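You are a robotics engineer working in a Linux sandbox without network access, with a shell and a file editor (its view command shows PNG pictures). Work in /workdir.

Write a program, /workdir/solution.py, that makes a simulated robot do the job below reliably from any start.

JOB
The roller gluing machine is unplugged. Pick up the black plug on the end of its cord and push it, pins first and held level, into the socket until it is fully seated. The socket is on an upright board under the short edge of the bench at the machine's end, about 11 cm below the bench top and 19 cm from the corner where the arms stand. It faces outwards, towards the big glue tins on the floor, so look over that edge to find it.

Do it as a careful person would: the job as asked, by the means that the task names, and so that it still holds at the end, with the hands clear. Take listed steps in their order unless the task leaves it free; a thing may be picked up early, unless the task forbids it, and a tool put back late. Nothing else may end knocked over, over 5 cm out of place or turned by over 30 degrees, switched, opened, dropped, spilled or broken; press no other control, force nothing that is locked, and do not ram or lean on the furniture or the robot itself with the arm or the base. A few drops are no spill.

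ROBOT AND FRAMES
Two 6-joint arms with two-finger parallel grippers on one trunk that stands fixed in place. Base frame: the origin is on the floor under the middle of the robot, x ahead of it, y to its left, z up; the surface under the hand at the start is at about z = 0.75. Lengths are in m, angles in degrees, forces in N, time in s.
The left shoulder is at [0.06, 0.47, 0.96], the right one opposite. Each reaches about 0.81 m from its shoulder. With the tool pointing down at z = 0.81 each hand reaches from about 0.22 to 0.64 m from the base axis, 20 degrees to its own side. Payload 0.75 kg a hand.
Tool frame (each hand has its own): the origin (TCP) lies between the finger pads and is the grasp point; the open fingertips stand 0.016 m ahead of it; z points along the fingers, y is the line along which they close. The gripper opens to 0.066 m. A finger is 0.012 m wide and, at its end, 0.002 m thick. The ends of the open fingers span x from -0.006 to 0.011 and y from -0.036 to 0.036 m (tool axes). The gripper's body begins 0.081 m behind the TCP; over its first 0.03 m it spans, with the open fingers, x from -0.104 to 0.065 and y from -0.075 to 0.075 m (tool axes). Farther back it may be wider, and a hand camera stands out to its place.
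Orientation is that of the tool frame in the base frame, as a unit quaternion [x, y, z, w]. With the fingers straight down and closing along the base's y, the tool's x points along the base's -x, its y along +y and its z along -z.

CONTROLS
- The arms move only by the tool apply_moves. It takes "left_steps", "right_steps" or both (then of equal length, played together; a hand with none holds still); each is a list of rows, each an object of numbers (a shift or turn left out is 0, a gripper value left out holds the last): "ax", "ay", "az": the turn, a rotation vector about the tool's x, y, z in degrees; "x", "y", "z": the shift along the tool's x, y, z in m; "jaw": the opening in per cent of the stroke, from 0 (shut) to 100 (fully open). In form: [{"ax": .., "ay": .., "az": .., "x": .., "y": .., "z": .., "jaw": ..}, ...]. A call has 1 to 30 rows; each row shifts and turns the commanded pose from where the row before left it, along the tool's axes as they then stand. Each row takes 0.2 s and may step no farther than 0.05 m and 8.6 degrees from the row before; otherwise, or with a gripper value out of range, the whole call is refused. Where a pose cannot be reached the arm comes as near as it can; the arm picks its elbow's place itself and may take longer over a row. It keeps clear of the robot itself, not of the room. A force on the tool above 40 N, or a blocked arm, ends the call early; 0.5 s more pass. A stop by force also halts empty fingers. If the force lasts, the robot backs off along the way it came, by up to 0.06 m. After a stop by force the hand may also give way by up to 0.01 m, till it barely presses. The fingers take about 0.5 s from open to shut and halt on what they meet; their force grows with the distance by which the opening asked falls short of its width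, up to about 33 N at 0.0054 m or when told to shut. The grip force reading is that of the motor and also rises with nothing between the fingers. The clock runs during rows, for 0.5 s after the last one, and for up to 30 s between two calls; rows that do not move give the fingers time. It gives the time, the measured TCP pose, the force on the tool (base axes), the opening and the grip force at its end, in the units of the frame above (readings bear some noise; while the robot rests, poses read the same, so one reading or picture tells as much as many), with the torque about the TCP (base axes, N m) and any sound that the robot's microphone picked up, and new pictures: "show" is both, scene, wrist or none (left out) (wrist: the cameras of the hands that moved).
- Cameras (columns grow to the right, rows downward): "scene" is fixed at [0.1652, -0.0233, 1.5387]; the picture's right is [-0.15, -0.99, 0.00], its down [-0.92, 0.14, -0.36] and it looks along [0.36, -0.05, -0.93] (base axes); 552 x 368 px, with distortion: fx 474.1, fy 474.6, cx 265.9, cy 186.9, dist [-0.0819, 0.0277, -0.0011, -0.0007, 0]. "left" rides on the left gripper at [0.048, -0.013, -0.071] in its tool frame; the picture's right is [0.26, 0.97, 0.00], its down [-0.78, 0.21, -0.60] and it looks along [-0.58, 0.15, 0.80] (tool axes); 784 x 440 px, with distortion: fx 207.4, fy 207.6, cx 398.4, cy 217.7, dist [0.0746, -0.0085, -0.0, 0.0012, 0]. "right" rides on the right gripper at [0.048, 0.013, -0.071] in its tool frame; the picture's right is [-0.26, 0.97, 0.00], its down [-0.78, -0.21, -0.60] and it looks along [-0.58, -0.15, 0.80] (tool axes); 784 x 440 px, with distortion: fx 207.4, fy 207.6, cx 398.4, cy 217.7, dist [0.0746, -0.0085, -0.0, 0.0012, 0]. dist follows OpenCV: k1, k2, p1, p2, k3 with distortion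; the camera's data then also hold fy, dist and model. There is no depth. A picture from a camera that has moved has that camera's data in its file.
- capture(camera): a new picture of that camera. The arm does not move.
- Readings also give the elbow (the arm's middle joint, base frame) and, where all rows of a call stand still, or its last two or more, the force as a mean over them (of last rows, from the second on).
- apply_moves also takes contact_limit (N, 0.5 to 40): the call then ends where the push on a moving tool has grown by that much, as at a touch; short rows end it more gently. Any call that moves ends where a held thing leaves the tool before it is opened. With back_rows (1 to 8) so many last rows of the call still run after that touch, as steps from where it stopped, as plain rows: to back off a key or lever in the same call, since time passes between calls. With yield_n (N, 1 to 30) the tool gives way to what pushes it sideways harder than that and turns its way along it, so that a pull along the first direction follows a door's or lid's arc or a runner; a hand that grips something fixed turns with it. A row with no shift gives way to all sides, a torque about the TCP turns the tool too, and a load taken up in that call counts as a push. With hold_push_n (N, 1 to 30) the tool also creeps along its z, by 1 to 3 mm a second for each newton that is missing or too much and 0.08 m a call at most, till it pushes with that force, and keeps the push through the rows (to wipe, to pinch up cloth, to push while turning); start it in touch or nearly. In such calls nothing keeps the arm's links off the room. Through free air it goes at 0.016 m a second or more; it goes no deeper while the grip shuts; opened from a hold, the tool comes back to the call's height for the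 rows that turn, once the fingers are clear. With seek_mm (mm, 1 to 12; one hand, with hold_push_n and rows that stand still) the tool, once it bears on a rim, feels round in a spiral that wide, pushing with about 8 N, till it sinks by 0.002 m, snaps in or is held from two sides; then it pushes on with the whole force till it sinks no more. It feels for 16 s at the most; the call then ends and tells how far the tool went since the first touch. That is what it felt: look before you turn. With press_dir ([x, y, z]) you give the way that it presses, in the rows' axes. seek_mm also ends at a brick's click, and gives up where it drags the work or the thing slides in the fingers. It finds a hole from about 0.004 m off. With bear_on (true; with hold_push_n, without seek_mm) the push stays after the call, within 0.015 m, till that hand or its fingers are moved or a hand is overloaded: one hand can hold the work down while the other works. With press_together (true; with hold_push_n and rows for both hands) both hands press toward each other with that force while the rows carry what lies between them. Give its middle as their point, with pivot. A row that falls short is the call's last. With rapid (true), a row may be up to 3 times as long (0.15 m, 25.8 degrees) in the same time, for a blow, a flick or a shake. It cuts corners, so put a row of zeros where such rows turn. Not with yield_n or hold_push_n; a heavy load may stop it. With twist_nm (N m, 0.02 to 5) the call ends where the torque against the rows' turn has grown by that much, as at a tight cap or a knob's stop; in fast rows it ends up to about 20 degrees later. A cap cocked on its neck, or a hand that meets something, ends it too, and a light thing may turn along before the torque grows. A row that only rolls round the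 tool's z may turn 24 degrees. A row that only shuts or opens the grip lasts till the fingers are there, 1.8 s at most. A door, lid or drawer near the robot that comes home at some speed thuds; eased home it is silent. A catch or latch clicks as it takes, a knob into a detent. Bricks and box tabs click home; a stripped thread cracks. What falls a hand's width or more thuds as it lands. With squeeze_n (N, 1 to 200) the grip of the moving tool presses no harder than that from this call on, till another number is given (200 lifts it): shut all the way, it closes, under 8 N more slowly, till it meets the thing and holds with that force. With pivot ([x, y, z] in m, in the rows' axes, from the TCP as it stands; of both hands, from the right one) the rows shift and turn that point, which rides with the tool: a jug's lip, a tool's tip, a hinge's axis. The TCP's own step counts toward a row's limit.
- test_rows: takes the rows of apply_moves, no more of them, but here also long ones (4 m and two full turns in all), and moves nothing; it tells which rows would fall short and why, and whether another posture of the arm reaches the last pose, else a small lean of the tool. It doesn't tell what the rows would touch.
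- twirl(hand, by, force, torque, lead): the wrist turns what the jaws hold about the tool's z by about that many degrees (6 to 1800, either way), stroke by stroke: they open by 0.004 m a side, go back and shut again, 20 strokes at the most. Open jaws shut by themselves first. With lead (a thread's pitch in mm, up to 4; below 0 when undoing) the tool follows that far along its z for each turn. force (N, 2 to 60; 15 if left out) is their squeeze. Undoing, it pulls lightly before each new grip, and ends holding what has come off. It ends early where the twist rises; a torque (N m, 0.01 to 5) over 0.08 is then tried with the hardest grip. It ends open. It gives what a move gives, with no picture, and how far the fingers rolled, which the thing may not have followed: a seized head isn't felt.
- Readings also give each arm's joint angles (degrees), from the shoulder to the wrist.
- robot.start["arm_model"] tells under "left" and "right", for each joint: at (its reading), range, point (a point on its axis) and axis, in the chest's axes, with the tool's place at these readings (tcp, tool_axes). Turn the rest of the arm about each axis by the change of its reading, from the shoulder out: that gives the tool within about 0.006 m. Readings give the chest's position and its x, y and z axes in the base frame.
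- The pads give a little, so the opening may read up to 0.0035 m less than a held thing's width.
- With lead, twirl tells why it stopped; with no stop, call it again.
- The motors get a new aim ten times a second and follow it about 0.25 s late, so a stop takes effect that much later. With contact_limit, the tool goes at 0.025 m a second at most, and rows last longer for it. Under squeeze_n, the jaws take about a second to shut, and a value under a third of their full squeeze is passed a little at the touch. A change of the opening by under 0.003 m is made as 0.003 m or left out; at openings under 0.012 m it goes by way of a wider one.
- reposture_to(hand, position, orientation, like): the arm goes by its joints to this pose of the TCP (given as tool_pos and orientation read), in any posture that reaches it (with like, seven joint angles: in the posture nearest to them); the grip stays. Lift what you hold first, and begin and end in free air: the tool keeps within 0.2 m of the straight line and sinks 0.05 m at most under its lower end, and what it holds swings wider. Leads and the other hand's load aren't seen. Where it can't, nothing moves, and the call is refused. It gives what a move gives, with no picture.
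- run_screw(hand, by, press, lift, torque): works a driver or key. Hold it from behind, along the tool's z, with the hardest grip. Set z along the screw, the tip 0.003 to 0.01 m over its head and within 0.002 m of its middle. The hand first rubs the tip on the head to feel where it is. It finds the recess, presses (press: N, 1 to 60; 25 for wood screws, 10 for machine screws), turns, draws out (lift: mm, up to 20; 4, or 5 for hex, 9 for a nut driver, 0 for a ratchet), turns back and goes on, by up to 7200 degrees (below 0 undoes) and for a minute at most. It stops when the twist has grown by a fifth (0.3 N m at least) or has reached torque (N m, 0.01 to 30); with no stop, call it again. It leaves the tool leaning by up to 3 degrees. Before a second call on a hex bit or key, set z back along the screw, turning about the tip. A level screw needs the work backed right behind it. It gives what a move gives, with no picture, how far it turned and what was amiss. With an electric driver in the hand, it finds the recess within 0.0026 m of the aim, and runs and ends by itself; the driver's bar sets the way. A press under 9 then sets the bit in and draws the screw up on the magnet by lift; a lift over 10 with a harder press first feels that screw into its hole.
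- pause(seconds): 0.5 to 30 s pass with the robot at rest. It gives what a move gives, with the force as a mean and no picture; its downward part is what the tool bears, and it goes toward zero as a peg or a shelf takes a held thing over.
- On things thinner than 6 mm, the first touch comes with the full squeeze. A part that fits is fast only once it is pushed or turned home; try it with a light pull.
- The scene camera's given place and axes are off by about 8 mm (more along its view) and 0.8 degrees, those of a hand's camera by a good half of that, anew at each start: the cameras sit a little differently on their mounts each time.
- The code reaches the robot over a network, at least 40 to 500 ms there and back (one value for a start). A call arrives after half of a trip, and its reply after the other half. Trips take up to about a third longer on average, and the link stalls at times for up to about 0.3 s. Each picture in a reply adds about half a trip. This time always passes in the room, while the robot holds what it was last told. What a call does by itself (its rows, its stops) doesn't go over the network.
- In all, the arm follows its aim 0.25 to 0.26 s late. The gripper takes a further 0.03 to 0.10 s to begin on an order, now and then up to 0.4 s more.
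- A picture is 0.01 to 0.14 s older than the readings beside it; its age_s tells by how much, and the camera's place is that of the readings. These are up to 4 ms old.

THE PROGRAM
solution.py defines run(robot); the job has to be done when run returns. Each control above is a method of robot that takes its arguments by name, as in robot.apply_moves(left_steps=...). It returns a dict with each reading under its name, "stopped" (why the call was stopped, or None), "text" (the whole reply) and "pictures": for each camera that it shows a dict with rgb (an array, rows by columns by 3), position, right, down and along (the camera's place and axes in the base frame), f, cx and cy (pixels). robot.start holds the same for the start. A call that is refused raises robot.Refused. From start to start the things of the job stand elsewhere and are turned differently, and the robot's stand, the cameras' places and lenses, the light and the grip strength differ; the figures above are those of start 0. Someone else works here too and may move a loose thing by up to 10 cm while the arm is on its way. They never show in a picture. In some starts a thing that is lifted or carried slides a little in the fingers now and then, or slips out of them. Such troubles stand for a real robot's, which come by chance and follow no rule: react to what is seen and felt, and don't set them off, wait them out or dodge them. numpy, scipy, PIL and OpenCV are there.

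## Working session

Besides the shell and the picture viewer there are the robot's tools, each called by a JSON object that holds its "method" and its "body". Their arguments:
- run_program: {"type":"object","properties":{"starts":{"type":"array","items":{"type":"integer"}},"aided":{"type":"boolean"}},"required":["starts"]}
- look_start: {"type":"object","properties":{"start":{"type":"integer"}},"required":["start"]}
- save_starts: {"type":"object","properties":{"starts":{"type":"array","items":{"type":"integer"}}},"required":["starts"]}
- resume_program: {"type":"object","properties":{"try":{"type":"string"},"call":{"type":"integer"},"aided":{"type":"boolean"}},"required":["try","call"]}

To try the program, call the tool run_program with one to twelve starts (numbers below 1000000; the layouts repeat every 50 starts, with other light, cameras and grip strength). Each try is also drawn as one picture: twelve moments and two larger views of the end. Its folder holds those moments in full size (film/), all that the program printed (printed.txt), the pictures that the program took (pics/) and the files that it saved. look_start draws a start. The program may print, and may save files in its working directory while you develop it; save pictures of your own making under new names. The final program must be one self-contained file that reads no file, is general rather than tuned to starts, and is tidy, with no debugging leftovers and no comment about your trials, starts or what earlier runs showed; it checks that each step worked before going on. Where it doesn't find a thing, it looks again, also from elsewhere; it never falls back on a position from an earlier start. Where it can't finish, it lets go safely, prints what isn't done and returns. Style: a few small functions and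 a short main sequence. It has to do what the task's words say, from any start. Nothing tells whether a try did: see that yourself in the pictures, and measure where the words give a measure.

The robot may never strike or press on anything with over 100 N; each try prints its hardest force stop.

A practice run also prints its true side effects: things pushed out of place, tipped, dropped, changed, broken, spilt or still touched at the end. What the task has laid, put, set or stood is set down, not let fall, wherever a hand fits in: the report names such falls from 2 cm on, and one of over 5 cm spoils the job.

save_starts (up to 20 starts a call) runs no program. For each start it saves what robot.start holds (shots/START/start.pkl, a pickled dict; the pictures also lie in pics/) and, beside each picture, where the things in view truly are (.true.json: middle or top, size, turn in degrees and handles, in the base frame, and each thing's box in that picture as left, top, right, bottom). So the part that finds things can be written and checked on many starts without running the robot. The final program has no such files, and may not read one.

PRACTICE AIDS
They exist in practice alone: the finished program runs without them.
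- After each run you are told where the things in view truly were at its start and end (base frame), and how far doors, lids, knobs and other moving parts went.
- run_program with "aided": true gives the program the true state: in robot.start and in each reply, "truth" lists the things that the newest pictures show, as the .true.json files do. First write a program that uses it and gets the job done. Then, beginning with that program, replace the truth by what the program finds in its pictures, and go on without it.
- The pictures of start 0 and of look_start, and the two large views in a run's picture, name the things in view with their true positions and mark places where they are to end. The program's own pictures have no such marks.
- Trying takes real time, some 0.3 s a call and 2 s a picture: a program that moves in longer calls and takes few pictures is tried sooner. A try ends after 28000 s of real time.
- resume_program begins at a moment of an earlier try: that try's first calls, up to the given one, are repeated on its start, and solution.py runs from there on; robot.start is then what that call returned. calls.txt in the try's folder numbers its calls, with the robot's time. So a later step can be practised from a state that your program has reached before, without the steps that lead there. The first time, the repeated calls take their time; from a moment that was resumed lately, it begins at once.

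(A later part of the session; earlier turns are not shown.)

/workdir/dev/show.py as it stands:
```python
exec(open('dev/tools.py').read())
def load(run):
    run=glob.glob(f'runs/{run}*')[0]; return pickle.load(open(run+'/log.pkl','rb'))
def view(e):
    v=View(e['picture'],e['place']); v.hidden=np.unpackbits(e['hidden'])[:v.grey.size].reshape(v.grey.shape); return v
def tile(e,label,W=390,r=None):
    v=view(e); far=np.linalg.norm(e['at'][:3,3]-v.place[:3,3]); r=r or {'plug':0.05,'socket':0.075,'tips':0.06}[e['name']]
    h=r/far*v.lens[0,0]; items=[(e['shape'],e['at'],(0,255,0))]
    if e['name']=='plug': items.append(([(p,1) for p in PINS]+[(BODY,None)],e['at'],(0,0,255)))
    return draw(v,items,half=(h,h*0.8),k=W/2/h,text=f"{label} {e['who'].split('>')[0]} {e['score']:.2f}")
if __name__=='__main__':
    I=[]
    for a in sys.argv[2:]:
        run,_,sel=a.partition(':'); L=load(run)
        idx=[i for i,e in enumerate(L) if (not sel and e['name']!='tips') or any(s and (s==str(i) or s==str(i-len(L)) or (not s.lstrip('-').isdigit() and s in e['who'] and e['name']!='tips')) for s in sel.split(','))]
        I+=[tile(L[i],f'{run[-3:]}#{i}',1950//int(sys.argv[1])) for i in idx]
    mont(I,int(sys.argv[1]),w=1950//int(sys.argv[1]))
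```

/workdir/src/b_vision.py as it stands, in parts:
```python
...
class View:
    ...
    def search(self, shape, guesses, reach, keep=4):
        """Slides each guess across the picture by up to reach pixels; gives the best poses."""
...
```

View /workdir/runs/039_start79/film.png

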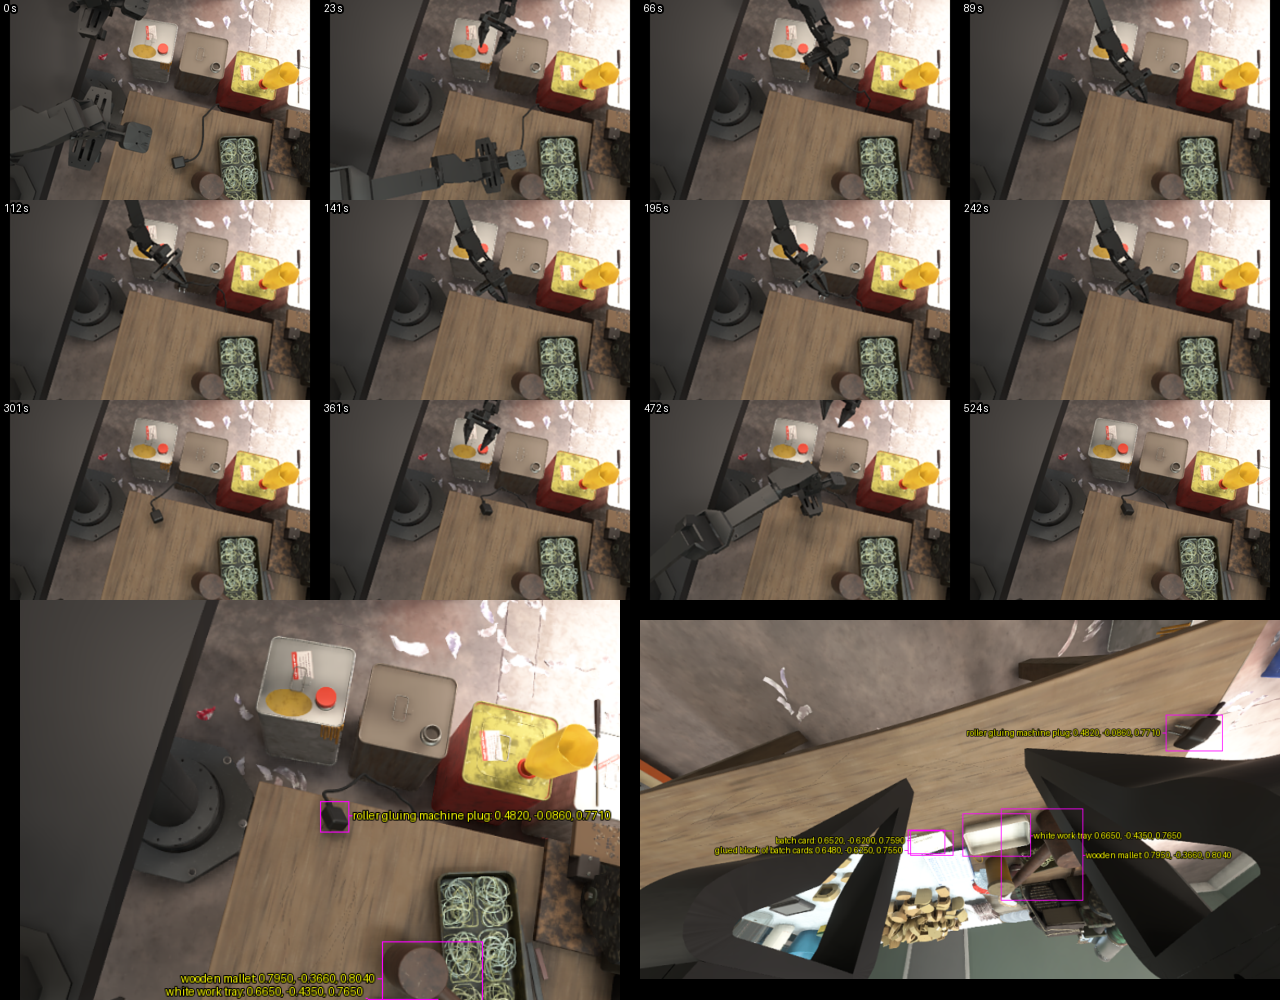

